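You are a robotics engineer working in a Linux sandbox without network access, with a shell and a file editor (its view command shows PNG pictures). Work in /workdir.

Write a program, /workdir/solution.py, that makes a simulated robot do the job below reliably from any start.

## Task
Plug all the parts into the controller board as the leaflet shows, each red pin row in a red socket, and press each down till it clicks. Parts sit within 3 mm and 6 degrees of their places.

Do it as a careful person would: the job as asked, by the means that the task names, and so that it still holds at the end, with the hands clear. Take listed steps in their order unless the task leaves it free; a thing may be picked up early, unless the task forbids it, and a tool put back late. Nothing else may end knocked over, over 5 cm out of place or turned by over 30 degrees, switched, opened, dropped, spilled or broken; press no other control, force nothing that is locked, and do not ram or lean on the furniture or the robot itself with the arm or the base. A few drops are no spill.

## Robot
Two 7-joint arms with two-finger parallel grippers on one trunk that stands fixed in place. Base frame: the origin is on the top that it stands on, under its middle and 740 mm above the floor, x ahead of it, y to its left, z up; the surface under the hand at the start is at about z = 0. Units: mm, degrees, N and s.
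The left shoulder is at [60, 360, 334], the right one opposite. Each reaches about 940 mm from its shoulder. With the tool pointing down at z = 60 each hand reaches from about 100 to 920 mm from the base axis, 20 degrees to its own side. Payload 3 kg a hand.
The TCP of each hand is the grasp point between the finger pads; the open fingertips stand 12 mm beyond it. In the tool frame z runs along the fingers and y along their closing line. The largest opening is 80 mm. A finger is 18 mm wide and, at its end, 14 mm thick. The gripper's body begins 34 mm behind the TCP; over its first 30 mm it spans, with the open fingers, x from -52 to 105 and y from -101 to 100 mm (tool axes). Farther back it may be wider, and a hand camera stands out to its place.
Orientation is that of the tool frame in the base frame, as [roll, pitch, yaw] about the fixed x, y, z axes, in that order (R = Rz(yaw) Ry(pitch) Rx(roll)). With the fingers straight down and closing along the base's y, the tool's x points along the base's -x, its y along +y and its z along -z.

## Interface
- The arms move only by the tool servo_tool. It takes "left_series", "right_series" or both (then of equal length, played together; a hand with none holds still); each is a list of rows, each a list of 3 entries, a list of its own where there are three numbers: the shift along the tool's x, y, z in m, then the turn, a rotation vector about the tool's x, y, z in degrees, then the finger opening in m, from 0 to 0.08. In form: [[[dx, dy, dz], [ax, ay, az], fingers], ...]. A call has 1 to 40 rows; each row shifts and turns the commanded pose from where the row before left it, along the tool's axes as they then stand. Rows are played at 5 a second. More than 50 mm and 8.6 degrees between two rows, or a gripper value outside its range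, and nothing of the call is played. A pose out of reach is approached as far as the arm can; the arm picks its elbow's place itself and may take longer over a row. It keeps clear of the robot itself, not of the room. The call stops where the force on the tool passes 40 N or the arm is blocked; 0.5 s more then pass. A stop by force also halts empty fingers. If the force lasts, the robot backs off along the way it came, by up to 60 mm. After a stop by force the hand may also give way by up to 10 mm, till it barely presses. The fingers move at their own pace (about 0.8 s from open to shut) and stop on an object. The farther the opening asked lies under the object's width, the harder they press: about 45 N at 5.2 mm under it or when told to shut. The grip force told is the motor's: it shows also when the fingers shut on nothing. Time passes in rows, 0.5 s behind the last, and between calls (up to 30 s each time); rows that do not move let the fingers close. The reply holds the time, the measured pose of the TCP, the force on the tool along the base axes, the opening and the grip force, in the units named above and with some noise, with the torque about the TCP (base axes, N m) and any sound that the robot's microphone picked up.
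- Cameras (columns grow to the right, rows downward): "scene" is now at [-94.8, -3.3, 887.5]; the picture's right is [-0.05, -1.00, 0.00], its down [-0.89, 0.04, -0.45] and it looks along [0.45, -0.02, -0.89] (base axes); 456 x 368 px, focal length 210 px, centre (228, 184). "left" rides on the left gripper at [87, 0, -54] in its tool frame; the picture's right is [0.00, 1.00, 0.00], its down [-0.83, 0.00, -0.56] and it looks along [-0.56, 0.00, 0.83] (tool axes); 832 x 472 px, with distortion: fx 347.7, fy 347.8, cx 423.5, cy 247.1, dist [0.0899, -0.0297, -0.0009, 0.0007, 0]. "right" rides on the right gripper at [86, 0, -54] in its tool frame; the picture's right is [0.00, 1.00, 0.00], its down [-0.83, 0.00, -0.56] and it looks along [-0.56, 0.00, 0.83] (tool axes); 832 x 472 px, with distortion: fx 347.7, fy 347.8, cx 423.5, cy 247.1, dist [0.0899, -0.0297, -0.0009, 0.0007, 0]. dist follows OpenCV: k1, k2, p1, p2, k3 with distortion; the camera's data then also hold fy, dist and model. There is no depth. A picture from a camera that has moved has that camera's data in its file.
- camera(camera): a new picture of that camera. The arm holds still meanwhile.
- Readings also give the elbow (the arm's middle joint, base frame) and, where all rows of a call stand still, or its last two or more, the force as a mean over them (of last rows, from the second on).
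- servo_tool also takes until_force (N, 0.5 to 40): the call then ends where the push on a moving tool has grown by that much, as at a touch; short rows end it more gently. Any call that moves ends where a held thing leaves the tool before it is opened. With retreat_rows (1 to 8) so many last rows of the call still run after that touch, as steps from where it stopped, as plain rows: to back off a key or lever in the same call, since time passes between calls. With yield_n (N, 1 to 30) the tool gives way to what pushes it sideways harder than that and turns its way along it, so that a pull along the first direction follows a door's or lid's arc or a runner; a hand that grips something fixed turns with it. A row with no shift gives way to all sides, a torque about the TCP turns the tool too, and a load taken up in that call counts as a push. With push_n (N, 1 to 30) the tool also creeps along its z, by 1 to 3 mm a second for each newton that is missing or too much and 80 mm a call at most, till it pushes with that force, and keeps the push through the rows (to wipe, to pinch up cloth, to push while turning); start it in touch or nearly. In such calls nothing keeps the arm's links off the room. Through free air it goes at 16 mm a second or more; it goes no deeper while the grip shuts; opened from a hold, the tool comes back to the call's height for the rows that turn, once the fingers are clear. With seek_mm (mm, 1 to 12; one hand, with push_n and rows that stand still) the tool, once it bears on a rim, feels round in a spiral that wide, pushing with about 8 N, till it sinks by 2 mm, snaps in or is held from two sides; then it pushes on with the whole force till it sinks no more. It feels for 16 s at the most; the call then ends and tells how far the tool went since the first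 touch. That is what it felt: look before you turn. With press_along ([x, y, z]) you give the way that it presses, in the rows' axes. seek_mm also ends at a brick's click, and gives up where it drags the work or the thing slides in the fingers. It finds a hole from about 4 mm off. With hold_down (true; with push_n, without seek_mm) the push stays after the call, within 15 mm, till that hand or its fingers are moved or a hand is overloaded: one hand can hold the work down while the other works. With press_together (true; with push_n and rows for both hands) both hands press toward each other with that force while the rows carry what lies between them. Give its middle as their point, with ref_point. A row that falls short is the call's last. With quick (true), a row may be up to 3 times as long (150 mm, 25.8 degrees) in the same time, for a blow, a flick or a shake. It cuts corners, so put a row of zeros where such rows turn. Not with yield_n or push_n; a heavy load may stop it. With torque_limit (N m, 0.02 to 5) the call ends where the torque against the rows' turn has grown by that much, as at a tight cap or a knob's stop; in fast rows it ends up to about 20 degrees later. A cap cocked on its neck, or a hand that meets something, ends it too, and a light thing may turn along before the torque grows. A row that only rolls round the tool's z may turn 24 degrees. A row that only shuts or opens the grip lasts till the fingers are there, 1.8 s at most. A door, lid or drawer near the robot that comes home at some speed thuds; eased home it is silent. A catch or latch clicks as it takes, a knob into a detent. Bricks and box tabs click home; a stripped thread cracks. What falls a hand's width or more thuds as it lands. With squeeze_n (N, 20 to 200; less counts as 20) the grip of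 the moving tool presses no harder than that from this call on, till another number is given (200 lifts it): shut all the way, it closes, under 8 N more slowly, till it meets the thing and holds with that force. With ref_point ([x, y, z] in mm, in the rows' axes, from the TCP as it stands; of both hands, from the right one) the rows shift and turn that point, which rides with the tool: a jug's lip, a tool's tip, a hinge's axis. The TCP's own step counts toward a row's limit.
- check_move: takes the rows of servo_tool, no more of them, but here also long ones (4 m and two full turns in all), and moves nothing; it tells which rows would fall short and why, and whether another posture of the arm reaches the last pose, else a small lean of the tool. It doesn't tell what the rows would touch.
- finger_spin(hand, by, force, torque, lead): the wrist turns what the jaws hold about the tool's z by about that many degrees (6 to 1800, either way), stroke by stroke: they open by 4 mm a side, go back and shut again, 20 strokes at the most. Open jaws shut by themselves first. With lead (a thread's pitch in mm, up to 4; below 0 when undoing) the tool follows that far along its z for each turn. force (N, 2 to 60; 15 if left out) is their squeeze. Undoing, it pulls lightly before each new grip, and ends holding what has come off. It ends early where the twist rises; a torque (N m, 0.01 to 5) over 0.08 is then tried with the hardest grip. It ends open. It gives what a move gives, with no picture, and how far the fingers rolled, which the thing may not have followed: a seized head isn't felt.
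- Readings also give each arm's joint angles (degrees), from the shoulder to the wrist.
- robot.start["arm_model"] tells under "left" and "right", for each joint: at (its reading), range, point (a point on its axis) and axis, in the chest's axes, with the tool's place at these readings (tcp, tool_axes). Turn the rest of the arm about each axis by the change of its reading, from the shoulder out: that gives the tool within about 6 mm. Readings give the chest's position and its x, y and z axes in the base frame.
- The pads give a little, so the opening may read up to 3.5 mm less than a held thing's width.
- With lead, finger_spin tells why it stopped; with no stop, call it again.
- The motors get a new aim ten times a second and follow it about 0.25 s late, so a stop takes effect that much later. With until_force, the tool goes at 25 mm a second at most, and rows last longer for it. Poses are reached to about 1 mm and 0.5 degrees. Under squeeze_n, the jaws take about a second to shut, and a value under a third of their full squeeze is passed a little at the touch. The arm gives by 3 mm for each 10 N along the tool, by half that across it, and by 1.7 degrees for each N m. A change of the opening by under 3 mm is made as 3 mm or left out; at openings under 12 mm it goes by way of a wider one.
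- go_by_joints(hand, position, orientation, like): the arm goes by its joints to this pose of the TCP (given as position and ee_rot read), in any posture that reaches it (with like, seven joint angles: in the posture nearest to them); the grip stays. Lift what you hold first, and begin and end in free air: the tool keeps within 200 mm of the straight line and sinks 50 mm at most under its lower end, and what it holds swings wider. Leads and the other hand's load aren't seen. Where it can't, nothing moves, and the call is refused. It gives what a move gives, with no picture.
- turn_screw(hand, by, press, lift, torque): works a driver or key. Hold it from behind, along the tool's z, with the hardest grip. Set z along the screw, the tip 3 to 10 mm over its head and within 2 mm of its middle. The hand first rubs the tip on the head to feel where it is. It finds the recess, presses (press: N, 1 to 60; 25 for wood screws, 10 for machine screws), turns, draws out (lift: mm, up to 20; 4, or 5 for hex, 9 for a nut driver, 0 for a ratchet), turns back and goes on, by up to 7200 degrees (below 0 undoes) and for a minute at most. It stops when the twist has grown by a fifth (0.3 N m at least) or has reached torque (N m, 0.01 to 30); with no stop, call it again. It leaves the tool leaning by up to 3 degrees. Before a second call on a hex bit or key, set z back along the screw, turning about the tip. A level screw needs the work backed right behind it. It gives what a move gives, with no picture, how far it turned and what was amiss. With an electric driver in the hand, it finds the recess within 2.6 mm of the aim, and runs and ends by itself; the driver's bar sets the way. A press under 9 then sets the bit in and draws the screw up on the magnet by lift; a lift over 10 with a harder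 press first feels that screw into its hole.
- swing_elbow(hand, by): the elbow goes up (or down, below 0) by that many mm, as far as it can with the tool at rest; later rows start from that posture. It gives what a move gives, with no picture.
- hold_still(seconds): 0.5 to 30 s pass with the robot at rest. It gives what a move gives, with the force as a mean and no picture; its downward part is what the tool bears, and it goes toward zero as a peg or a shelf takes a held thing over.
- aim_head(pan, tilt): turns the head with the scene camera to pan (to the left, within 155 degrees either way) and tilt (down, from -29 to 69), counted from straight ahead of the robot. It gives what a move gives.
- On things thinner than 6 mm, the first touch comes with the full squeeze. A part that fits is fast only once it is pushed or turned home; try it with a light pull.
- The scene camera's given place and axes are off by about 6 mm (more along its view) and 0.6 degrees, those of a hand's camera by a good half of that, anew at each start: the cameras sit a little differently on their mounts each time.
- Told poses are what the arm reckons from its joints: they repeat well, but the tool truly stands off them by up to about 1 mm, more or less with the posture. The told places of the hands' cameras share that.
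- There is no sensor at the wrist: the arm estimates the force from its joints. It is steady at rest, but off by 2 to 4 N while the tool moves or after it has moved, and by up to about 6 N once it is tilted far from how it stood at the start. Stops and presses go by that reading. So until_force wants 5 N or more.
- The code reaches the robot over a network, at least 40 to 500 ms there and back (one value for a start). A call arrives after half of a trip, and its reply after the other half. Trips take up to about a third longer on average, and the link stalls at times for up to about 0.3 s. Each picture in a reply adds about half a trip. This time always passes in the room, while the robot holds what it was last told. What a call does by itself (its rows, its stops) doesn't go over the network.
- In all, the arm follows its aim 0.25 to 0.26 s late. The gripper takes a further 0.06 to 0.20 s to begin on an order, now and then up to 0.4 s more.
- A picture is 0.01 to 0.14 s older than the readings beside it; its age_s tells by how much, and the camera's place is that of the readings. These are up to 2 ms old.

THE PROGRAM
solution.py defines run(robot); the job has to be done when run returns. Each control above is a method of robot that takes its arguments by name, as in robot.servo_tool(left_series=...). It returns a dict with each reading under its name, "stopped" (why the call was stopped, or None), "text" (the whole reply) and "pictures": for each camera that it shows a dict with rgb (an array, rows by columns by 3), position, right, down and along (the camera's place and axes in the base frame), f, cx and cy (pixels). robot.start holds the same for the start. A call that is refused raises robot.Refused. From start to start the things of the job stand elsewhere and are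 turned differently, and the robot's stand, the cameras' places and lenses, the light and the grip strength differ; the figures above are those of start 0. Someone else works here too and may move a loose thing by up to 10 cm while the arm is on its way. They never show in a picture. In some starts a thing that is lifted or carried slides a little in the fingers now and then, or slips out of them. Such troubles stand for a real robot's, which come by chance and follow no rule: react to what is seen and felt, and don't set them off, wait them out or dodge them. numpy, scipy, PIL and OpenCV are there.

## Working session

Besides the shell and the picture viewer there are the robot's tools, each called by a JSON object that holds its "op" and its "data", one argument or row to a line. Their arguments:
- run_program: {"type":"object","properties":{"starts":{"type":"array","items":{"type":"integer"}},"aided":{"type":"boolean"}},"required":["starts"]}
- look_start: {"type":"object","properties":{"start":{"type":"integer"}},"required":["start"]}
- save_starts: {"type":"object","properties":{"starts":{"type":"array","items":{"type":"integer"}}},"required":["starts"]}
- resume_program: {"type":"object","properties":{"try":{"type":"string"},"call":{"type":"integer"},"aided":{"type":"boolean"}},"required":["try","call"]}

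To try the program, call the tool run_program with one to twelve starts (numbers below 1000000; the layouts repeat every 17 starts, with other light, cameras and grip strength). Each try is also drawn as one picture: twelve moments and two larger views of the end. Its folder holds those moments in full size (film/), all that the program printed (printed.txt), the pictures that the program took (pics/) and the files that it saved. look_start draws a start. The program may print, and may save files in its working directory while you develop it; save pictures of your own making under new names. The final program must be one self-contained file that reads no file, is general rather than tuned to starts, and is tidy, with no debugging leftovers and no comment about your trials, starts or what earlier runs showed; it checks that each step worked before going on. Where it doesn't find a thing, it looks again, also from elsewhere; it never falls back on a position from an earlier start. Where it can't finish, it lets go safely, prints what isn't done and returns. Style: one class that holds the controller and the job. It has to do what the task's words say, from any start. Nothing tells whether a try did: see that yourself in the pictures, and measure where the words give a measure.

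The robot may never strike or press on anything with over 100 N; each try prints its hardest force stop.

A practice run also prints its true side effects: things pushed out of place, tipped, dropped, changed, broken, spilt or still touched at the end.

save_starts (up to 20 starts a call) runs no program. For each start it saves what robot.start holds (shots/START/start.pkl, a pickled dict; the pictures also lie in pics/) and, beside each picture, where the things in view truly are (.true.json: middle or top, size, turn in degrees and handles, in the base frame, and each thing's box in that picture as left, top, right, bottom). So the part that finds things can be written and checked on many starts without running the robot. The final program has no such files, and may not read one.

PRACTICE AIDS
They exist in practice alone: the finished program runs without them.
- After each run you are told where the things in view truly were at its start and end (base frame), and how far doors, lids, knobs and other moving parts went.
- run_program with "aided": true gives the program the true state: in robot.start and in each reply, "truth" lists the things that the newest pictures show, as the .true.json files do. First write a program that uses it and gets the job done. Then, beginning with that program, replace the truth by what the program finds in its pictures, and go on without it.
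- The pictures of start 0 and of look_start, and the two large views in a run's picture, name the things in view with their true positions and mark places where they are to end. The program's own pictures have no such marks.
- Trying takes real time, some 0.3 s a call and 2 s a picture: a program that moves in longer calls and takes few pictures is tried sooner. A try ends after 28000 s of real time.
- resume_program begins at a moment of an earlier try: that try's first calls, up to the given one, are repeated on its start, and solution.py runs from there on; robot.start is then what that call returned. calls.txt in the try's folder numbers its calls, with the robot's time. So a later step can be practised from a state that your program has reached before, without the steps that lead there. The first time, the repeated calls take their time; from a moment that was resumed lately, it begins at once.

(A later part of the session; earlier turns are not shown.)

```bash
cd /workdir; cat src/i_handle.py
```

```text
    # ----- picking up, passing on and putting down -----

    def obstacles(self, spot, without):
        boxes = np.vstack([self.scenery(without), self.barred])
        return boxes[point_gaps(spot[None], boxes)[0] < 150]

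    def seat_cost(self, part, seats):
        return seating(seats, self.obstacles(seats[0, :3, 3], part))

    def seat_stances(self, hand, step, grips, part):
        """For grips that carry their parts to a step's seats: the postures over those, and the costs."""
        seats = self.seats(step)
        tools = (seats[:, None] @ grips.tool).reshape(-1, 4, 4)
        q, cost = self.stances(hand, shift(z=45) @ tools, tools, hand_boxes(grips.opening.max()))
        strain = np.array([self.seat_cost(part, seat[None])(grips) for seat in seats])
        return q.reshape(len(seats), -1, 7), 0.25 * cost.reshape(len(seats), -1) + strain - strain.min(0), strain

    def choose_grip(self, part, step):
        """The hand, the grip and the posture to begin with, by the easiest way from here into the socket."""
        columns = np.array([arm.shoulder[:2] for arm in self.arms.values()])
        pick, offers = picking(part.pose, self.obstacles(part.pose[:3, 3], part), columns), []
        plans = [([[pick]], 12)]
        if step:
            put = self.seat_cost(part, self.seats(step))
            plans = [([[pick, put]], 0), ([[pick, firm], [put]], 1.5), ([[pick, firm], [firm], [put]], 4), *plans]
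        for demands, trouble in plans:
            if offers and min(offer[0] for offer in offers) < trouble + 4.5:
                break
            chains = plan_grips(part.kind, demands, self.random)
            for hand in HANDS if chains else ():
                first, last = (bundled([chain.grips[k] for chain in chains]) for k in (0, -1))
                tools = part.pose @ first.coming
                q, cost = self.stances(hand, tools @ shift(z=-50), tools, hand_boxes(first.opening.max()))
                cost = 0.25 * cost + [trouble + chain.cost for chain in chains]
                if demands != [[pick]]:
                    cost += self.seat_stances(hand if len(demands) % 2 else OTHER[hand], step, last, part)[1].min(0)
                cost += self.random.exponential(0.7 * part.tries, len(cost))
                if np.isfinite(cost.min()):
                    offers.append((cost.min(), hand, some_of(first, cost.argmin()), q[cost.argmin()]))
        return min(offers, key=lambda offer: offer[0])[1:] if offers else None

    def reach(self, hand, goal, floor=None):
        """Feel the open fingers' way to a pose, dodging what they meet. A floor just under it is found by touch."""
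        for dodge in (shift(), shift(y=1.3), shift(y=-1.3), shift(x=1.3), shift(x=-1.3)):
            aim = goal @ dodge
            self.glide(hand, aim @ shift(z=(inverse(aim) @ self.tool(hand))[2, 3] - 2))
            if not self.glide(hand, aim @ shift(z=-4), pace=5, until_force=9):
                continue
            free = self.glide(hand, aim if floor is None else shift(z=-floor - 1.5) @ aim, pace=1, until_force=6)
            above = self.tool(hand)[2, 3] - aim[2, 3]
            if floor is not None and above < 2.5:
                aim = aim if free else shift(z=above + max(floor, 0.3)) @ aim
                self.glide(hand, aim)
            if apart(self.tool(hand), aim)[0] < 2.5:
                return aim @ inverse(dodge)
        return None

    def back_off(self, hand, mm=45):
        return self.glide(hand, self.tool(hand) @ shift(z=-mm), pace=5, until_force=15)

    def grasp(self, hand, part, grip, goal):
        """Shut the fingers that have come to the goal; if they hold no such part, draw back and give up."""
        if goal is not None:
            self.fingers(hand, 0)
        if goal is None or self.width(hand) < 2 or (abs(self.width(hand) + 1 - grip.width) > 3 and grip.rough < 1.5):
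            self.fingers(hand, grip.opening)
            self.back_off(hand)
            raise Setback("the fingers do not get hold of it")
        short = (inverse(self.tool(hand)) @ goal)[:3, 3] * [1, 0, 1]
        part.grip, part.hold, part.pose = shift(*short) @ inverse(grip.tool), grip, None
        self.held[hand] = part

    def pull_free(self, hand):
        """Raise a hand's part by about a pin's length, rocking it if it sticks; tells whether it has come."""
        start = self.tool(hand)
        for rock in np.tile([[1.5, 0], [0, 1.5]], (10, 1)):
            if self.glide(hand, shift(z=7) @ start, pace=1.5, until_force=10) or self.width(hand) < 2:
                return True
            pulled = shift(z=self.tool(hand)[2, 3] + 3.5 - start[2, 3]) @ start
            self.glide(hand, pulled @ shift(*rock), pulled @ shift(*-rock), pulled, pace=1.5, rest=1)
            if self.tool(hand)[2, 3] > start[2, 3] + 6:
                return True
            self.glide(hand, self.tool(hand))
        return False

    def lift(self, hand):
        """Lift a hand's part clear. If it sticks, or if the board comes along with it, leave it where it was."""
        part, start = self.held[hand], self.tool(hand)
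        free, spot = self.pull_free(hand), carry(start @ part.grip, np.zeros(3))
        if free and self.over_board(start @ part.grip):
            board = self.track_board(self.look(hand), spot, 3, (0, self.tool(hand)[2, 3] - start[2, 3]))
            free = carry(board @ inverse(self.board), spot)[2] < spot[2] + 3
            self.move_board(board if free else self.board)
        if not (free and self.pull_free(hand)):
            self.glide(hand, start, pace=1.5, until_force=12)
            self.let_go(hand)
            part.fast, part.pressed = self.over_board(part.pose), False
            raise Setback("it sticks fast")
        part.fast = part.pressed = False
        self.glide(hand, shift(z=45) @ self.aim[hand], pace=15)
        need(self.width(hand) > 2, "it slips out of the fingers")

    def pick_up(self, part, step):
        """Take a loose part; returns the hand that has it, or None if the fingers have no room round it."""
        hemmed_in = part.tries % 3 == 2 and len(self.ways_out(part)[0])
        choice = None if hemmed_in else self.choose_grip(part, step)
        part.tries += 1
        if choice is None:
            return None
        hand, grip, q = choice
        self.fingers(hand, grip.opening)
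        need(self.travel(hand, q), "the arm finds no way to it")
        found = self.measure(part, [self.look(hand)], part.pose, ((1.5, 1.5, 0.6), 1.5), ((3, 3, 0.8), (2, 2, 6)))
        off, turned = apart(found.pose, part.pose)
        need(credible(found) and off < 5 and turned < 10, "it has been moved")
        part.pose, part.lead = found.pose, found.lead
        goal = part.pose @ grip.coming
        tips = corners(placed(goal, hand_boxes(grip.opening)[:2])).reshape(-1, 3)
        floor = (tips[:, 2] - floor_heights(tips[:, :2], self.ground())).min()
        self.grasp(hand, part, grip, self.reach(hand, goal, floor if abs(floor) < 2 else None))
        self.lift(hand)
        return hand

    def ways_out(self, part):
        """Level shifts by which a part can slide away from tall things, and how much room each gains."""
        hull, spot = placed(part.pose, part.kind.hull), middle_of(part.kind, part.pose)
        walls, low = self.obstacles(spot, part), corners(hull)[..., 2].min()
        heights = (corners(walls)[..., 2].max(1) - low).clip(0, 30)
        ways = np.arange(0, 41, 2)[:, None, None] * turn("z", np.arange(0, 360, 15))[..., 0]
        gaps = box_gaps(walls, placed(pose(at=ways), hull), 50)
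        blocked = ((gaps < -1.5) & (heights > 2.5)).any(-1)
        blocked |= floor_heights(spot[:2] + ways[..., :2], self.ground()) < low - 5
        cost = np.exp(-gaps / 6) @ heights + np.linalg.norm(ways, axis=-1) / 10 + 1000 * blocked.cumsum(0)
        gains = cost[0] - cost.min(0)
        return ways[cost.argmin(0), np.arange(len(gains))][gains > 1], gains[gains > 1]

    def touch(self, tools, costs, opening):
        """Lower an empty hand toward the cheapest of the poses until it touches; returns the hand and the index."""
        offers = []
        for hand in HANDS:
            q, cost = self.stances(hand, shift(z=40) @ tools, tools, hand_boxes(opening))
            k = (0.2 * cost + costs).argmin()
            offers.append((0.2 * cost[k] + costs[k], hand, q[k], k))
        cost, hand, q, k = min(offers, key=lambda offer: offer[0])
        self.fingers(hand, opening)
        need(np.isfinite(cost) and self.travel(hand, q), "the arm finds no way to touch it")
        if self.glide(hand, shift(z=8) @ tools[k], pace=5, until_force=9):
            self.glide(hand, shift(z=-3) @ tools[k], pace=1.5, until_force=6)
        return hand, k

    def nudge(self, part):
        """Push a part out of a tight place with the corner of one finger, from behind or else from on top."""
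        (ways, gains), hull = self.ways_out(part), placed(part.pose, part.kind.hull)
        need(len(ways), "the fingers have no room round it")
        points, spot = corners(hull).reshape(-1, 3), middle_of(part.kind, part.pose)
        pick, obstacles = self.random.integers(len(ways), size=6000), self.obstacles(spot, part)
        ways, (heading, lean, roll) = ways[pick], self.random.uniform(-1, 1, (3, len(pick))) * [[180], [40], [28]]
        starts = spot + unit(ways) * ((unit(ways) @ (points - spot).T).min(1, keepdims=True) - 1)
        starts += self.random.normal(0, 2.5, starts.shape)
        starts[:, 2] = np.maximum(floor_heights(starts[:, :2], hull), points[:, 2].min() + 2.5)
        tools = (pose(turn("z", heading) @ DOWN @ turn("y", lean) @ turn("x", roll), starts)
                 @ shift(9 * np.sign(lean), -54 * np.sign(roll), -TIP))
        costs = 9 * (1 - gains[pick] / gains.max()) + 3 * (starts[:, 2] > points[:, 2].min() + 3)
        for share in (0, 1, 0.25, 0.5, 0.75):
            gaps = in_lots(lambda lot: box_gaps(placed(lot, hand_boxes(80)), obstacles, 7).min(1),
                           pose(at=share * ways) @ tools, 500)
            costs += crowding(gaps) / (1 + 3 * share)
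            best = np.argsort(costs)[:max(len(costs) // 4, 60)]
            ways, tools, costs = ways[best], tools[best], costs[best]
        hand, k = self.touch(tools, costs, 80)
        above = self.tool(hand)[2, 3] - tools[k, 2, 3]
        if above < np.ptp(points[:, 2]):
            start = shift(z=1 if above < -1 else -1.2) @ self.tool(hand)
            self.glide(hand, start, shift(*1.15 * ways[k]) @ start, pace=2, until_force=9)
            moved = (self.tool(hand) - start)[:3, 3] * [1, 1, 0]
            part.pose = shift(*0.75 * moved) @ part.pose
            self.glide(hand, shift(*-2 * unit(ways[k])) @ self.tool(hand))
        self.glide(hand, shift(z=45) @ self.tool(hand), pace=5, until_force=12)

    def side_view(self, hand):
        """The other camera's picture, if it can be had, of the far side of a hand's part."""
        part, tool = self.held[hand], self.tool(hand)
        heading = np.degrees(np.arctan2(tool[1, 0], tool[0, 0]))
        view = self.look_at(OTHER[hand], middle_of(part.kind, tool @ part.grip), 185, heading, 25, 100)
        self.travel(OTHER[hand], self.rest_posture(OTHER[hand]), other_stays=True)
        return [view] if view else []

    def examine(self, hand, views, fresh=False):
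        """Measure how a part sits in the fingers; between the pads it mostly slides and swivels."""
        need(self.width(hand) > 2, "it slips out of the fingers")
        part, tool = self.held[hand], self.tool(hand)
        doubt = ((1.2, 0.4, 1), (1.5, 4, 2)) if fresh else ((0.7, 0.4, 0.5), (1, 1.2, 1))
        expected, doubt, slip = tool @ part.grip, (*doubt, tool[:3, :3]), ((3, 1, 3), (5, 12, 4), tool[:3, :3])
        slides = tool @ pose(at=grid(np.arange(-4.5, 5, 1.5), [0], np.arange(-3, 4, 1.5))) @ part.grip
        found = self.measure(part, views, expected, doubt, slip, guesses=slides if views[1:] else ())
        if len(views) == 1 and (found.share < 0.25 or apart(found.pose, expected)[0] > 1.1 + 0.4 * fresh):
            side = self.side_view(hand)
            found = self.measure(part, views + side, expected, doubt, slip, 1.04 if side else 1.25, slides)
        if found.share < 0.25:
            middles = [middle_of(part.kind, expected), carry(tool, 10 * UP)]
            elsewhere = max(search_free(part.kind, found.patches, middles), key=lambda one: one.edges)
            found = elsewhere if elsewhere.edges > 1.3 * found.edges + 2 else found
        need(credible(found), "it cannot be made out in the fingers")
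        part.grip, part.lead = inverse(tool) @ found.pose, found.lead
        part.hold.tool = inverse(part.grip)

    def meeting(self, giver, grip):
        """Postures in which one hand holds its part out and the other stands before it, or None."""
        taker, scenery = OTHER[giver], self.scenery()
        tools = {giver: self.held[giver].hold.tool, taker: grip.tool}
        askew = sum(angle(TURNS @ tools[hand][:3, 2], np.array([0.15, -SIDE[hand], -0.9])) ** 2 for hand in HANDS)
        foam = min(carry(self.mat, grid((-220, 220), [0], [0]))[:, 1], key=abs)
        places = grid((330, 410), (0, foam), (140, 220, 300))
        P = pose(TURNS[np.argsort(askew)[:30], None], places).reshape(-1, 4, 4)
        give, cost = self.postures(giver, P @ tools[giver], self.load(giver), scenery, 15)
        take, more = self.postures(taker, P @ grip.tool @ shift(z=-50), hand_boxes(grip.opening), scenery, 15)
        cost += more + P[:, 2, 3] / 60 + 1.5 * (P[:, 1, 3] == 0)
        for k in np.argsort(cost)[:min(15, np.isfinite(cost).sum())]:
            coming = follow(self.arms[taker], take[k], P[k] @ grip.tool)
            leaving = follow(self.arms[giver], give[k], P[k] @ tools[giver] @ shift(z=-50))
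            if (coming is not None and leaving is not None
                    and self.room(taker, take[k:k + 1], hand_boxes(grip.opening), scenery, give[k])[0] > 8
                    and self.room(taker, coming[-1:], PALM[-1:], scenery, give[k])[0] > 5
                    and self.room(giver, leaving[-1:], PALM, scenery)[0] > 8):
                return cost[k], give[k], take[k]
        return None

    def choose_meeting(self, giver, step):
        """The other hand's grip and both postures for passing a part on, on the easiest way to its socket."""
        part, offers = self.held[giver], []
        put = self.seat_cost(part, self.seats(step))
        for demands, hand, trouble in (([[put]], OTHER[giver], 0), ([[firm], [put]], giver, 2.5)):
            if offers and min(offer[0] for offer in offers) < trouble + 5:
                break
            chains = plan_grips(part.kind, demands, self.random, part.hold)
            if chains:
                cost = self.seat_stances(hand, step, bundled([chain.grips[-1] for chain in chains]), part)[1].min(0)
                cost += [trouble + chain.cost for chain in chains]
                for k in np.argsort(cost)[:min(4, np.isfinite(cost).sum())]:
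                    meeting = self.meeting(giver, chains[k].grips[0])
                    offers += [(cost[k] + 0.15 * meeting[0], chains[k].grips[0], *meeting[1:])] if meeting else []
        need(offers, "the other hand cannot take it over")
        return min(offers, key=lambda offer: offer[0])[1:]

    def hand_over(self, giver, step):
        """Pass a part to the other hand for a better grip; returns the hand that has it in the end."""
        part, taker = self.held[giver], OTHER[giver]
        grip, give, take = self.choose_meeting(giver, step)
        self.fingers(taker, grip.opening)
        need(self.travel(giver, give) and self.travel(taker, take, other_stays=True), "the hands do not meet")
        view, planned = self.look(taker), part.hold.tool
        self.examine(giver, [self.look(giver), view])
        if apart(planned, part.hold.tool)[1] > 20 or passing(part.hold, grip) > 5:
            return giver
        found = self.measure(part, [view], self.tool(giver) @ part.grip, (0.8, 0.3))
        opening = part.hold.opening
        self.grasp(taker, part, grip, self.reach(taker, found.pose @ grip.tool))
        self.held[giver] = None
        self.fingers(giver, opening)
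        self.back_off(giver, 50)
        self.examine(taker, [self.look(taker), self.look(giver)], fresh=True)
        return taker

    def let_go(self, hand):
        part, self.held[hand] = self.held[hand], None
        part.pose = self.tool(hand) @ part.grip
        self.fingers(hand, max(part.hold.opening, self.width(hand) + 5))
        self.back_off(hand)

    def put_down(self, hand):
        """Lay a hand's part on a free, level spot within easy reach."""
        spots = carry(self.mat, grid(range(-420, 421, 20), range(-80, 81, 20), [0]))
        floors = floor_heights(spots[:, None, :2] + grid((-35, 0, 35), (-35, 0, 35)), self.ground())
        spots[:, 2] = floors.max(1)
        others = np.vstack([self.barred, self.scenery()[len(self.ground()):]])
        cost = (np.linalg.norm(spots - self.tool(hand)[:3, 3], axis=1) / 80 + np.abs(spots[:, 1]) / 200
                + np.maximum(350 - spots[:, 0], 0) / 25 + np.maximum(55 - point_gaps(spots, others).min(1), 0) / 4
                + 99 * ((np.ptp(floors, axis=1) > 1) | (spots[:, 2] > FOAM + 1)))
        best, rot = np.argsort(cost)[:36:2], turn("z", np.arange(0, 360, 45)) @ DOWN
        depth = corners(self.load(hand))[..., 2].max()
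        tools = pose(rot, spots[best, None] + depth * UP).reshape(-1, 4, 4)
        q, effort = self.stances(hand, shift(z=50) @ tools, tools, self.load(hand))
        for k in np.argsort(effort + 2 * np.repeat(cost[best], len(rot)))[:min(8, np.isfinite(effort).sum())]:
            if self.travel(hand, q[k]):
                self.glide(hand, shift(z=6) @ tools[k], pace=5, until_force=9)
                break
        self.glide(hand, shift(z=-self.tool(hand)[2, 3]) @ self.aim[hand], pace=2, until_force=6)
        self.let_go(hand)

    def empty_hands(self):
        """Put down what is held, and look for what has been lost."""
        for hand, part in self.held.items():
            if part is None:
                continue
            self.glide(hand, shift(z=max(100 - self.tool(hand)[2, 3], 0)) @ self.aim[hand], pace=5, rest=4,
                       until_force=10)
            if self.width(hand) > 2:
                self.put_down(hand)
            else:
                self.held[hand] = None
                self.fingers(hand, 80)
                self.forget(part, self.tool(hand)[:3, 3])
```

```bash
cd /workdir; export OMP_NUM_THREADS=1 OPENBLAS_NUM_THREADS=1; python3 t24.py 023_start80 368 380 | cut -c1-260; cat src/j_job.py src/z_run.py
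```

```text
368 700.8 se l 1 [0.8, -0.2, -1.8]  [415.4, -212.7, 84.8] [-180, 0, 90] F [0.5, -2.4, 0.3] w 38.2  
369 703.5 se l 10 [0.0, -0.0, 47.7] {'until_force': 9} [415.2, -212.5, 37.0] [-180, 0, 90] F [-0.1, -0.5, 2.0] w 38.2  
370 706.3 se l 8 [0.0, -0.0, 7.2] {'until_force': 6} [415.6, -212.5, 31.3] [-180, 0, 90] F [-1.7, -0.6, 2.2] w 38.2 stopped in row 8 (left hand): the force on the tool changed  
371 707.2 se l 1 [-0.6, -0.8, -1.7]  [414.5, -213.8, 32.1] [180, 0, 90] F [-0.6, -1.3, -0.5] w 38.2  
372 709.1 se l 1 [0, 0, 0]  [414.9, -213.5, 33.6] [180, 0, 90] F [1.4, -0.9, 0.4] w 24.6  
373 710.8 se l 6 [-0.4, 0.1, -7.6] {'until_force': 10} [414.9, -213.5, 33.6] [180, 0, 90] F [-0.3, -1.5, -1.6] w 24.6 stopped in row 5 (left hand): the force on the tool changed  
374 712.7 se l 7 [-0.0, 0.0, -3.5]  [413.2, -214.3, 37.2] [180, 0, 90] F [-2.0, -0.5, 3.5] w 0.0 stopped in row 6 (left hand): the force on the tool passed i 
375 713.6 se l 1 [0.0, 0.0, 0.0]  [413.2, -214.3, 37.2] [180, 0, 90] F [-2.0, -0.4, 3.6] w 0.0  
376 714.9 se l 3 [0.8, 1.7, -3.4] {'until_force': 10} [415.3, -212.8, 38.0] [180, 0, 90] F [0.3, -2.9, -1.3] w 0.0  
377 716.2 se l 3 [0.7, 0.4, -4.4] {'until_force': 10} [416.1, -212.7, 42.8] [180, 0, 90] F [1.5, -1.7, -1.7] w 0.0  
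378 717.5 se l 3 [-0.2, 0.4, -45.0]  [415.5, -212.2, 87.7] [180, 0, 90] F [-0.5, -1.2, 0.7] w 0.0  
379 719.7 se l 7 [-0.0, 0.1, -12.3] {'until_force': 10} [415.6, -212.6, 100.6] [180, 0, 90] F [-0.9, -2.2, -1.4] w 0.0  
380 721.2 se l 1 [0, 0, 0]  [415.6, -212.6, 100.6] [180, 0, 90] F [-0.8, -2.1, -1.3] w 79.9  
    # ----- plugging in -----

    def line_up(self, hand, view, step, twin):
        """Correct the board's pose by a picture of a step's socket; returns the tool's pose that seats its part."""
        self.sight_sockets(view, self.seats(step)[0, :3, 3])
        return self.seats(step)[twin] @ self.held[hand].hold.tool

    def height_in(self, step, T):
        """How high a part at T stands over a step's seat; infinite unless its pins are over their holes."""
        seat = alike(step[0], self.seats(step)[0], T)
        (x, y, z), turned = (inverse(seat) @ T)[:3, 3], apart(seat, T)[1]
        return max(z, turned / 3) if np.hypot(x, y) < 2.2 and z < step[0].entry + 1.5 and turned < 13 else np.inf

    def press(self, hand, force, goal):
        """Push straight down, step by step up to a force, and ease off as soon as something clicks."""
        clicks, pauses = self.clicks, 0
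        while self.clicks == clicks and pauses < 2 and self.tool(hand)[2, 3] > goal[2, 3] - 5:
            missing = force - np.linalg.norm(self.force(hand))
            pauses += missing < 3
            if not self.glide(hand, shift(z=-np.clip(0.25 * missing, 0.1, 3)) @ self.aim[hand], rest=1):
                break
        eased = self.tool(hand)
        eased[:2, 3] = eased[:2, 3] if self.clicks > clicks else goal[:2, 3]
        self.glide(hand, eased)

    def seek(self, hand, mm):
        """Feel round for the holes under a light push."""
        self.glide(hand, rest=8, push_n=16, seek_mm=mm, press_along=(-self.tool(hand)[2, :3]).tolist())
        self.aim[hand] = shift(z=-0.3 * self.force(hand)[2]) @ self.tool(hand)

    def push_in(self, hand, step, twin, goal, leeway):
        """Set a held part on its socket and press it in; tells whether its pins are in the holes."""
        part, clicks, entry = self.held[hand], self.clicks, step[0].entry
        if not self.glide(hand, shift(z=40) @ goal, shift(z=entry + 5) @ goal, pace=5, until_force=9):
            return False
        goal = self.line_up(hand, self.look(hand), step, twin)
        height = lambda: self.tool(hand)[2, 3] - goal[2, 3]
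        self.glide(hand, shift(z=entry + 2) @ goal, shift(z=-1) @ goal, pace=1.5, until_force=6)
        too_low = step[0].pins and height() < entry - 2.5 - leeway
        if self.clicks == clicks and (too_low or height() > entry + leeway):
            return False
        if self.clicks == clicks:
            self.press(hand, 15, goal)
        if self.clicks == clicks and height() > entry - 2:
            self.seek(hand, 1 + leeway / 2)
        if self.clicks == clicks and height() < entry - 1.5:
            self.press(hand, 35, goal)
        part.fast = self.clicks > clicks
        if not part.fast:
            with suppress(Setback):
                view = self.look(hand)
                self.examine(hand, [view])
                self.line_up(hand, view, step, twin)
        return part.fast or self.height_in(step, self.tool(hand) @ part.grip) < entry - 2

    def plug_in(self, hand, step):
        """Press a held part into its socket and let go; tells whether the grip allowed that."""
        part = self.held[hand]
        for attempt in range(3):
            q, cost, strain = self.seat_stances(hand, step, some_of(part.hold, None), part)
            twin = cost.argmin()
            if strain[twin, 0] > 8.5 or np.isinf(cost[twin, 0]):
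                return False
            need(self.travel(hand, q[twin, 0]), "the arm finds no way to its socket")
            view = self.look(hand)
            self.examine(hand, [view] + (self.side_view(hand) if attempt else []))
            goal = self.line_up(hand, view, step, twin)
            strain = self.seat_cost(part, self.seats(step)[twin, None])(some_of(part.hold, None))[0]
            if strain > 11 or apart(self.tool(hand), goal)[1] > 25:
                return False
            if self.push_in(hand, step, twin, goal, 1 + attempt):
                self.let_go(hand)
                part.step, part.pose = step, self.seats(step)[twin]
                self.secure(part, [self.look(hand)])
                return True
            self.lift(hand)
        raise Setback("its pins do not find the holes")

    def stands(self, part, views):
        """How high over its seat the pictures show a part; infinite if it is not in there, the right way round."""
        part.lead = min(part.lead, 30)
        for board_has_slid in (False, True):
            if board_has_slid:
                self.move_board(self.track_board(views[0], part.pose[:3, 3], 3))
            found = self.measure(part, views, part.pose, SNUG, (3, 8), 1.25 if part.fast else 1.04)
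            if credible(found) and np.isfinite(self.height_in(part.step, found.pose)):
                return self.height_in(part.step, found.pose)
        return np.inf

    def press_home(self, part):
        """Press on a part's top with shut fingers."""
        top = part.pose @ shift(z=corners(part.kind.hull)[..., 2].max())
        tools = top @ pose(turn("z", np.arange(0, 360, 30)) @ DOWN, TIP * UP)
        tight = crowding(box_gaps(placed(tools, hand_boxes(0)), self.obstacles(top[:3, 3], part)).min(1) - 3)
        tight += np.abs(tools[:, :3, 1] @ top[:3, int(part.kind.shape.size[0] > part.kind.shape.size[1])])
        clicks = self.clicks
        hand, k = self.touch(tools, tight, 0)
        if self.clicks == clicks and self.tool(hand)[2, 3] < tools[k, 2, 3] + 8:
            self.press(hand, 35, tools[k])
        part.fast |= self.clicks > clicks
        self.glide(hand, shift(z=40) @ tools[k])
        self.fingers(hand, 40)

    def secure(self, part, views):
        """Make sure that a part is pressed home and sits right; otherwise it counts as loose again."""
        for attempt in range(4):
            height = self.stands(part, views)
            if part.fast and height < (1.6 if attempt < 2 else 2.1):
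                return
            if attempt == 3 or (np.isinf(height) and attempt and not part.fast):
                break
            if np.isfinite(height) and (attempt or not part.fast):
                self.press_home(part)
            views = self.close_views(part.pose[:3, 3])
        part.step, part.fast, part.pressed = None, False, True
        raise Setback("it does not click home")

    # ----- the job -----

    def clear_away(self, parts):
        """Move the first of some loose parts that can be had to a free spot; tells whether one was moved."""
        for part in parts:
            hand = self.inspect(part) and self.pick_up(part, None)
            if hand:
                self.put_down(hand)
                return True
        return False

    def neighbours(self, T, reach):
        """The loose parts near a pose, the nearest first."""
        return sorted([part for part in self.loose() if apart(part.pose, T)[0] < reach],
                      key=lambda part: apart(part.pose, T)[0])

    def fit(self, step):
        """One attempt at a step of the leaflet."""
        self.clear_away([part for part in self.neighbours(self.seats(step)[0], 60)
                         if part.kind is not step[0] and self.over_board(part.pose)])
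        part = self.locate(step[0])
        for place in self.open_steps():
            if place[0] is part.kind and not part.pressed and np.isfinite(self.height_in(place, part.pose)):
                part.step, part.pose = place, alike(part.kind, self.seats(place)[0], part.pose)
                return self.secure(part, self.close_views(part.pose[:3, 3]))
        hand = self.pick_up(part, step)
        if hand is None and not self.clear_away(self.neighbours(part.pose, 70)[1:]):
            self.nudge(part)
        need(hand, "the fingers have no room round it")
        need(part.hold.rough < 1.5, "it has to be laid down where the fingers have more room")
        self.examine(hand, [self.look(hand)], fresh=True)
        for _ in range(5):
            if self.plug_in(hand, step):
                return
            hand = self.hand_over(hand, step)
        raise Setback("no grip on it suits its socket")

    def review(self):
        """Look the full board over once more, from two sides."""
        views = [view for x in (-55, 55) for view in self.close_views(carry(self.board, (x, 0, SEAT)))]
        for part in self.plugged():
            spot = part.pose[:3, 3]
            self.secure(part, sorted(views, key=lambda view: angle(view.pose[:3, 2], spot - view.pose[:3, 3]))[:3])

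    def open_steps(self):
        return [step for step in STEPS if all(part.step != step for part in self.parts)]

    def assemble(self):
        """Work through the leaflet, trying each step again after a setback."""
        for jitter in (0, 25, 25):
            views = self.get_bearings(jitter)
            if views:
                break
        else:
            return "the board is nowhere to be seen"
        self.take_stock(views, first=True)
        setbacks = dict.fromkeys([*STEPS, None], 0)
        while True:
            step = next(iter(self.open_steps()), None)
            try:
                self.empty_hands()
                if setbacks[step] % 4 == 3:
                    self.start_afresh()
                if step is None:
                    return self.review()
                self.fit(step)
            except (Setback, self.robot.Refused, ValueError) as setback:
                setbacks[step] += 1
                if setbacks[step] == 12:
                    return str(setback)

    def finish(self, trouble):
        """Let go of everything, draw the arms back and tell what is not done."""
        with suppress(Setback):
            self.empty_hands()
        for hand in HANDS * 2:
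            self.travel(hand, self.rest_posture(hand), other_stays=True)
        for hand in HANDS:
            self.fingers(hand, 80)
        if trouble:
            print("Not plugged in:", ", ".join(step[0].name for step in self.open_steps()), "-", trouble)
        else:
            print("All parts are plugged in.")
def run(robot):
    assembler = Assembler(robot)
    assembler.finish(assembler.assemble())
```

```bash
cd /workdir; cat src/a_head.py src/b_geom.py | cut -c1-130
```

```text
"""Plugs the parts of a controller kit into its board, in the order of the leaflet.

The hand cameras find the board and the parts by drawing box models of them into the pictures.
Each part is picked up as it lies, passed to the other hand if it has to be turned, lined up with
its socket by sight and pressed down until it clicks. Lengths are in mm and angles in degrees.
"""
import re
from contextlib import suppress
from functools import cache

import cv2
import numpy as np
from scipy.ndimage import gaussian_filter
from scipy.optimize import least_squares
from scipy.sparse.csgraph import dijkstra
from scipy.spatial import ConvexHull
from scipy.spatial.transform import Rotation


class Record:
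    """A bundle of named values."""

    def __init__(self, **values):
        vars(self).update(values)


class Setback(Exception):
    """A step did not work out."""


def in_lots(function, rows, size):
    """A function of many rows, worked out lot by lot to spare memory."""
    return np.concatenate([function(lot) for lot in np.array_split(rows, len(rows) // size + 1)])


def need(condition, trouble):
    if not condition:
        raise Setback(trouble)
# ---------------------------------------------------------------------------------------------
# Geometry. Poses are 4 x 4 matrices in mm. A box is a 5 x 3 array: its axes, middle, half sizes.
# ---------------------------------------------------------------------------------------------
UP = np.array([0, 0, 1.0])


def unit(v):
    return v / np.maximum(np.linalg.norm(v, axis=-1, keepdims=True), 1e-9)


def turn(axis, degrees):
    """Rotation matrices about 'x', 'y', 'z' or a vector, for any array of angles."""
    axis = np.eye(3)["xyz".index(axis)] if isinstance(axis, str) else unit(np.asarray(axis, float))
    a = np.radians(degrees)[..., None, None]
    k = np.cross(np.eye(3), axis)
    return np.eye(3) + np.sin(a) * k + (1 - np.cos(a)) * (k @ k)


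def pose(rot=np.eye(3), at=(0, 0, 0)):
    rot, at = np.asarray(rot, float), np.asarray(at, float)
    out = np.zeros(np.broadcast_shapes(rot.shape[:-2], at.shape[:-1]) + (4, 4))
    out[..., :3, :3], out[..., :3, 3], out[..., 3, 3] = rot, at, 1
    return out


def shift(x=0.0, y=0.0, z=0.0):
    return pose(at=np.stack(np.broadcast_arrays(x, y, z), -1))


def inverse(T):
    return np.linalg.inv(T)


def carry(T, points):
    return np.asarray(points, float) @ np.swapaxes(T[..., :3, :3], -1, -2) + (
        T[:3, 3] if T.ndim == 2 else T[..., None, :3, 3])


def twist(six):
    """The pose made of a shift and a rotation vector (radians)."""
    six = np.asarray(six, float)
    return pose(Rotation.from_rotvec(six[..., 3:]).as_matrix(), six[..., :3])


def untwist(T):
    return np.concatenate([T[..., :3, 3], Rotation.from_matrix(T[..., :3, :3]).as_rotvec()], -1)


def upright(T):
    """The upright pose nearest to T."""
    return pose(turn("z", np.degrees(np.arctan2(T[1, 0], T[0, 0]))), T[:3, 3])


def apart(A, B):
    """Distance (mm) and angle (degrees) between poses."""
    trace = (A[..., :3, :3] * B[..., :3, :3]).sum((-1, -2))
    return (np.linalg.norm(A[..., :3, 3] - B[..., :3, 3], axis=-1),
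            np.degrees(np.arccos(np.clip((trace - 1) / 2, -1, 1))))


def angle(a, b):
    return np.degrees(np.arccos(np.clip((unit(a) * unit(b)).sum(-1), -1, 1)))


def angle_about(axis, a, b):
    return np.degrees(np.arctan2((np.cross(a, b) * axis).sum(-1), (a * b).sum(-1)))


def grid(*axes):
    return np.stack(np.meshgrid(*axes, indexing="ij"), -1).reshape(-1, len(axes)).astype(float)


def sphere_points(n):
    z = 1 - (2 * np.arange(n) + 1) / n
    a = np.arange(n) * np.pi * (3 - 5 ** 0.5)
    return np.stack([np.sqrt(1 - z * z) * np.cos(a), np.sqrt(1 - z * z) * np.sin(a), z], -1)


def facing(directions):
    """Rotations whose z axes are the given directions."""
    z = unit(directions)
    x = unit(np.cross(np.where(np.abs(z[..., 1:2]) < 0.9, [0, 1.0, 0], [1.0, 0, 0]), z))
    return np.stack([x, np.cross(z, x), z], -1)


def box(middle, size, rot=np.eye(3)):
    return np.vstack([rot.T, middle, np.divide(size, 2)])


def placed(T, boxes):
    """Boxes (n, 5, 3) carried by poses (..., 4, 4)."""
    out = boxes[..., :4, :] @ np.swapaxes(T[..., None, :3, :3], -1, -2)
    out[..., 3, :] += T[..., None, :3, 3]
    return np.concatenate([out, np.broadcast_to(boxes[..., 4:, :], out.shape[:-2] + (1, 3))], -2)


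def corners(boxes):
    signs = grid((-1, 1), (-1, 1), (-1, 1))
    return boxes[..., 3:4, :] + (signs * boxes[..., 4:, :]) @ boxes[..., :3, :]


def point_gaps(points, boxes):
    """Signed distance from points (..., p, 3) to boxes (..., n, 5, 3): (..., p, n)."""
    offset = points[..., None, :, :] - boxes[..., 3:4, :]
    d = np.abs(offset @ np.swapaxes(boxes[..., :3, :], -1, -2)) - boxes[..., 4:, :]
    return np.swapaxes(np.linalg.norm(np.maximum(d, 0), axis=-1) + np.minimum(d.max(-1), 0), -1, -2)


def box_gaps(A, B, far=30.0):
    """For each box of A (..., m, 5, 3) its gap to the nearest of B (..., n, 5, 3), up to `far`."""
    near = point_gaps(A[..., 3, :], B) - np.linalg.norm(A[..., 4, :], axis=-1)[..., None] < far
    out = np.full(near.shape, far, float)
    a = np.broadcast_to(A[..., :, None, :, :], near.shape + (5, 3))[near]
    b = np.broadcast_to(B[..., None, :, :, :], near.shape + (5, 3))[near]
    R = a[:, :3] @ np.swapaxes(b[:, :3], 1, 2)
    t, ha, hb, S = np.einsum("nij,nj->ni", a[:, :3], b[:, 3] - a[:, 3]), a[:, 4], b[:, 4], np.abs(R)
    gap = np.maximum((np.abs(t) - ha - np.einsum("nij,nj->ni", S, hb)).max(1),
                     (np.abs(np.einsum("nij,ni->nj", R, t)) - hb - np.einsum("nij,ni->nj", S, ha)).max(1))
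    close = gap < far
    R, t, ha, hb, S = R[close], t[close, :, None], ha[close, :, None], hb[close, None], S[close]
    i, j = [1, 2, 0], [2, 0, 1]
    edge = (np.abs(t[:, j] * R[:, i] - t[:, i] * R[:, j]) - ha[:, i] * S[:, j] - ha[:, j] * S[:, i]
            - hb[:, :, i] * S[:, :, j] - hb[:, :, j] * S[:, :, i])
    edge = np.where(S < 0.999, edge / np.sqrt(np.maximum(1 - R * R, 1e-6)), -np.inf)
    gap[close] = np.maximum(gap[close], edge.max((1, 2), initial=-np.inf))
    out[near] = np.minimum(gap, far)
    return out.min(-1, initial=far)


def first_hit(origins, rays, boxes):
    """How far along each ray (..., 3) the first box lies, in lengths of the ray, and which it is."""
    o = np.einsum("nij,...nj->...ni", boxes[:, :3], origins[..., None, :] - boxes[:, 3])
    d = np.einsum("nij,...j->...ni", boxes[:, :3], rays) + 1e-9
    t1, t2 = (-boxes[:, 4] - o) / d, (boxes[:, 4] - o) / d
    enter, leave = np.minimum(t1, t2).max(-1), np.maximum(t1, t2).min(-1)
    t = np.where((enter < leave) & (leave > 0), enter, np.inf)
    return t.min(-1), t.argmin(-1)


# ---------------------------------------------------------------------------------------------
# The arms and hands
# ---------------------------------------------------------------------------------------------
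DOWN = np.diag([-1.0, 1.0, -1.0])
LOOKING_DOWN = np.array([[0, 1.0, 0], [1, 0, 0], [0, 0, -1]])
TIP = 12.0
PALM = np.array([box((0, 0, -52), (42, 208, 36)), box((0, 0, -90), (52, 208, 42)),
                 box((-40, 0, -60), (24, 32, 36)), box((90, 0, -63), (28, 26, 26), turn("y", -34)),
                 box((52, 0, -81), (62, 10, 12), turn("y", -22)), box((0, 55, -133), (50, 76, 40))])
FINGER = np.array([box((0, 7, 3.3), (18, 14, 17.4)), box((0, 16, -13), (20, 8, 22), turn("x", 28)),
                   box((0, 19, -28), (22, 15, 13))])
PAD_COVERS = np.array([box((0, 17.5, -14), (21, 14, 20), turn("x", 28)), box((0, 0, 2), (17, 5, 13))])


def hand_boxes(opening):
    """The two pads, the four finger shanks and the hand's body, in the tool frame."""
    side = shift(y=np.asarray(opening, float) / 2)
    one, other = placed(side, FINGER), placed(pose(turn("z", 180)) @ side, FINGER)
    palm = np.broadcast_to(PALM, one.shape[:-3] + PALM.shape)
    return np.concatenate([one[..., :1, :, :], other[..., :1, :, :], one[..., 1:, :, :],
                           other[..., 1:, :, :], palm], -3)


def read_arm(start, hand):
    """Link lengths and joint senses of an arm whose joints turn about z, y, z, y, z, y, z."""
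    model = start["arm_model"][hand]
    p, axis, tool_z = np.array(model["point"]), np.array(model["axis"]), np.array(model["tool_axes"][2])
    along = np.array([axis[0, 2], 1, axis[2] @ (p[2] - p[1]), 1, axis[4] @ (p[4] - p[3]), 1, axis[6] @ tool_z])
    reach = np.array(model["tcp"]) - p[4]
    return Record(shoulder=p[0] + start["chest position"], sense=np.sign(along), range=np.array(model["range"]),
                  upper=np.linalg.norm(p[2] - p[1]), offset=np.linalg.norm(p[3] - p[2]),
                  fore=abs(axis[4] @ (p[4] - p[3])), wrist=np.linalg.norm(np.cross(reach, tool_z)),
                  tool=reach @ tool_z)


def stand_boxes(arms, radius, toe):
    """The head's mast, and the arms' columns of that radius on feet that reach `toe` ahead of them."""
    boxes = [box((12, 0, 60), (120, 120, 120)), box((-10, 0, 450), (60, 60, 900), turn("y", -6))]
    for x, y, z in [arm.shoulder for arm in arms.values()]:
        boxes.append(box((x + (toe - 157) / 2, y, 25), (toe + 157, 190, 50)))
        boxes += [box((x, y, z / 2), (2 * radius, 0.35 * radius, z), turn("z", a)) for a in range(0, 180, 20)]
    return np.array(boxes)


def arm_shape(arm, q):
    """For joint angles (n, 7): the tool's poses and the middles of the balls of ARM_RADII."""
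    R, frames = np.eye(3), []
    for axis, a in zip("zyzyzyz", (q * arm.sense).T):
        R = R @ turn(axis, a)
        frames.append(R)
    elbow = arm.shoulder + frames[2] @ [arm.offset, 0, arm.upper]
    wrist = elbow + frames[3] @ [-arm.offset, 0, arm.fore]
    neck = wrist + frames[5] @ [-arm.wrist, 0, 0]
    balls = ([arm.shoulder + frames[0] @ [0, y, 0] for y in (-65, 65)]
             + [arm.shoulder + frames[2] @ [0, 0, z] for z in (130, 220)]
             + [elbow + frames[3] @ [0, y, 0] for y in (-50, 50)]
             + [wrist + frames[4] @ p for p in ([0, 0, -270], [0, 0, -190], [0, 55, -100], [0, -55, -100],
                                                [0, 75, 0], [0, -75, 0], [0, 0, 0])]
             + [neck + R @ [0, 0, z] for z in (-20, 30, 70)])
    return pose(R, neck + R[..., 2] * arm.tool), np.stack(balls, -2)


ARM_RADII = np.array([65, 65, 65, 65, 62, 62, 62, 60, 45, 45, 55, 55, 60, 52, 50, 50.0])


def solve_arm(arm, tools, steps=72):
    """All postures that reach the tool poses (n, 4, 4): joint angles and the index of the pose."""
    swing = np.arange(steps)[:, None] * 2 * np.pi / steps
    x, y, z7, at = (np.repeat(tools[:, None, :3, k], steps, 1) for k in range(4))
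    out = np.cos(swing) * x + np.sin(swing) * y
    reach = at - arm.tool * z7 - arm.wrist * out - arm.shoulder
    bend = np.radians(np.arange(arm.range[3, 1], 30, -1.0))
    ahead = arm.fore + arm.upper * np.cos(bend) + arm.offset * np.sin(bend)
    aside = arm.offset * (np.cos(bend) - 1) - arm.upper * np.sin(bend)
    spans, span = np.hypot(ahead, aside), np.linalg.norm(reach, axis=-1)
    bend, ahead, aside = (np.interp(span, spans, v)[..., None] for v in (bend, ahead, aside))
    m, n = (reach * out).sum(-1, keepdims=True), (reach * z7).sum(-1, keepdims=True)
    ok = (ahead < np.hypot(m, n))[..., 0] & (span > spans[0]) & (span < spans[-1])
    index = np.nonzero(ok)[0]
    y, z7, out, reach, bend, ahead, aside, m, n = (v[ok] for v in (y, z7, out, reach, bend, ahead, aside, m, n))
    left, found = np.array([0, 1.0, 0]), []
    for side in (1, -1):
        lean = np.arctan2(n, m) + side * np.arccos(ahead / np.hypot(m, n))
        z5 = np.cos(lean) * out + np.sin(lean) * z7
        x5 = (reach - ahead * z5) / aside
        z3 = np.cos(bend) * z5 - np.sin(bend) * x5
        for flip in (1, -1):
            axes = [left, UP, flip * unit(np.cross(UP, z3)), z3, np.cross(z5, x5), z5, np.cross(out, z7), z7, y]
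            found.append(np.stack([angle_about(axes[k + 1], axes[k], axes[k + 2]) for k in range(7)], -1))
    middle = arm.range.mean(1)
    q = (np.vstack(found) * arm.sense - middle + 180) % 360 - 180 + middle
    ok = ((q > arm.range[:, 0] + 3) & (q < arm.range[:, 1] - 3)).all(1)
    return q[ok], np.tile(index, 4)[ok]


def follow(arm, q, tool):
    """The posture in which the arm ends when its tool is led in a straight line to a pose."""
    start = arm_shape(arm, q[None])[0][0]
    way = untwist(inverse(start) @ tool)
    steps = int(max(np.linalg.norm(way[:3]) / 15, np.linalg.norm(way[3:]) / 0.08)) + 1
    scale, path = np.array([1, 1, 1, 300, 300, 300]), []
    for share in np.minimum(np.arange(1, steps + 3) / steps, 1):
        T = arm_shape(arm, q + np.vstack([np.zeros(7), 0.1 * np.eye(7)]))[0]
        errors = untwist(inverse(T[0]) @ np.concatenate([T[1:], (start @ twist(way * share))[None]])) * scale
        J = errors[:7].T / 0.1
        q = q + J.T @ np.linalg.solve(J @ J.T + 0.01 * np.eye(6), errors[7])
        q = np.clip(q, arm.range[:, 0] + 1, arm.range[:, 1] - 1)
        path.append(q)
    miss = apart(arm_shape(arm, q[None])[0][0], tool)
    return np.array(path) if miss[0] < 1 and miss[1] < 0.5 else None


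def awkwardness(arm, q):
    """What a posture costs, in seconds of travel that are worth spending to avoid it."""
    room = np.minimum(q - arm.range[:, 0], arm.range[:, 1] - q)
    margin = np.array([25, 25, 25, 14, 25, 22, 20])
    return (6 * (np.maximum(0, 1 - room / margin) ** 2).sum(-1) + (q[..., 2] / 55) ** 2
            + (q[..., 0] / 85) ** 4 + (q[..., 4] / 130) ** 2 + (np.maximum(0, 55 - q[..., 3]) / 15) ** 2
            + np.maximum(0, 8 - q[..., 5]) / 5)
```

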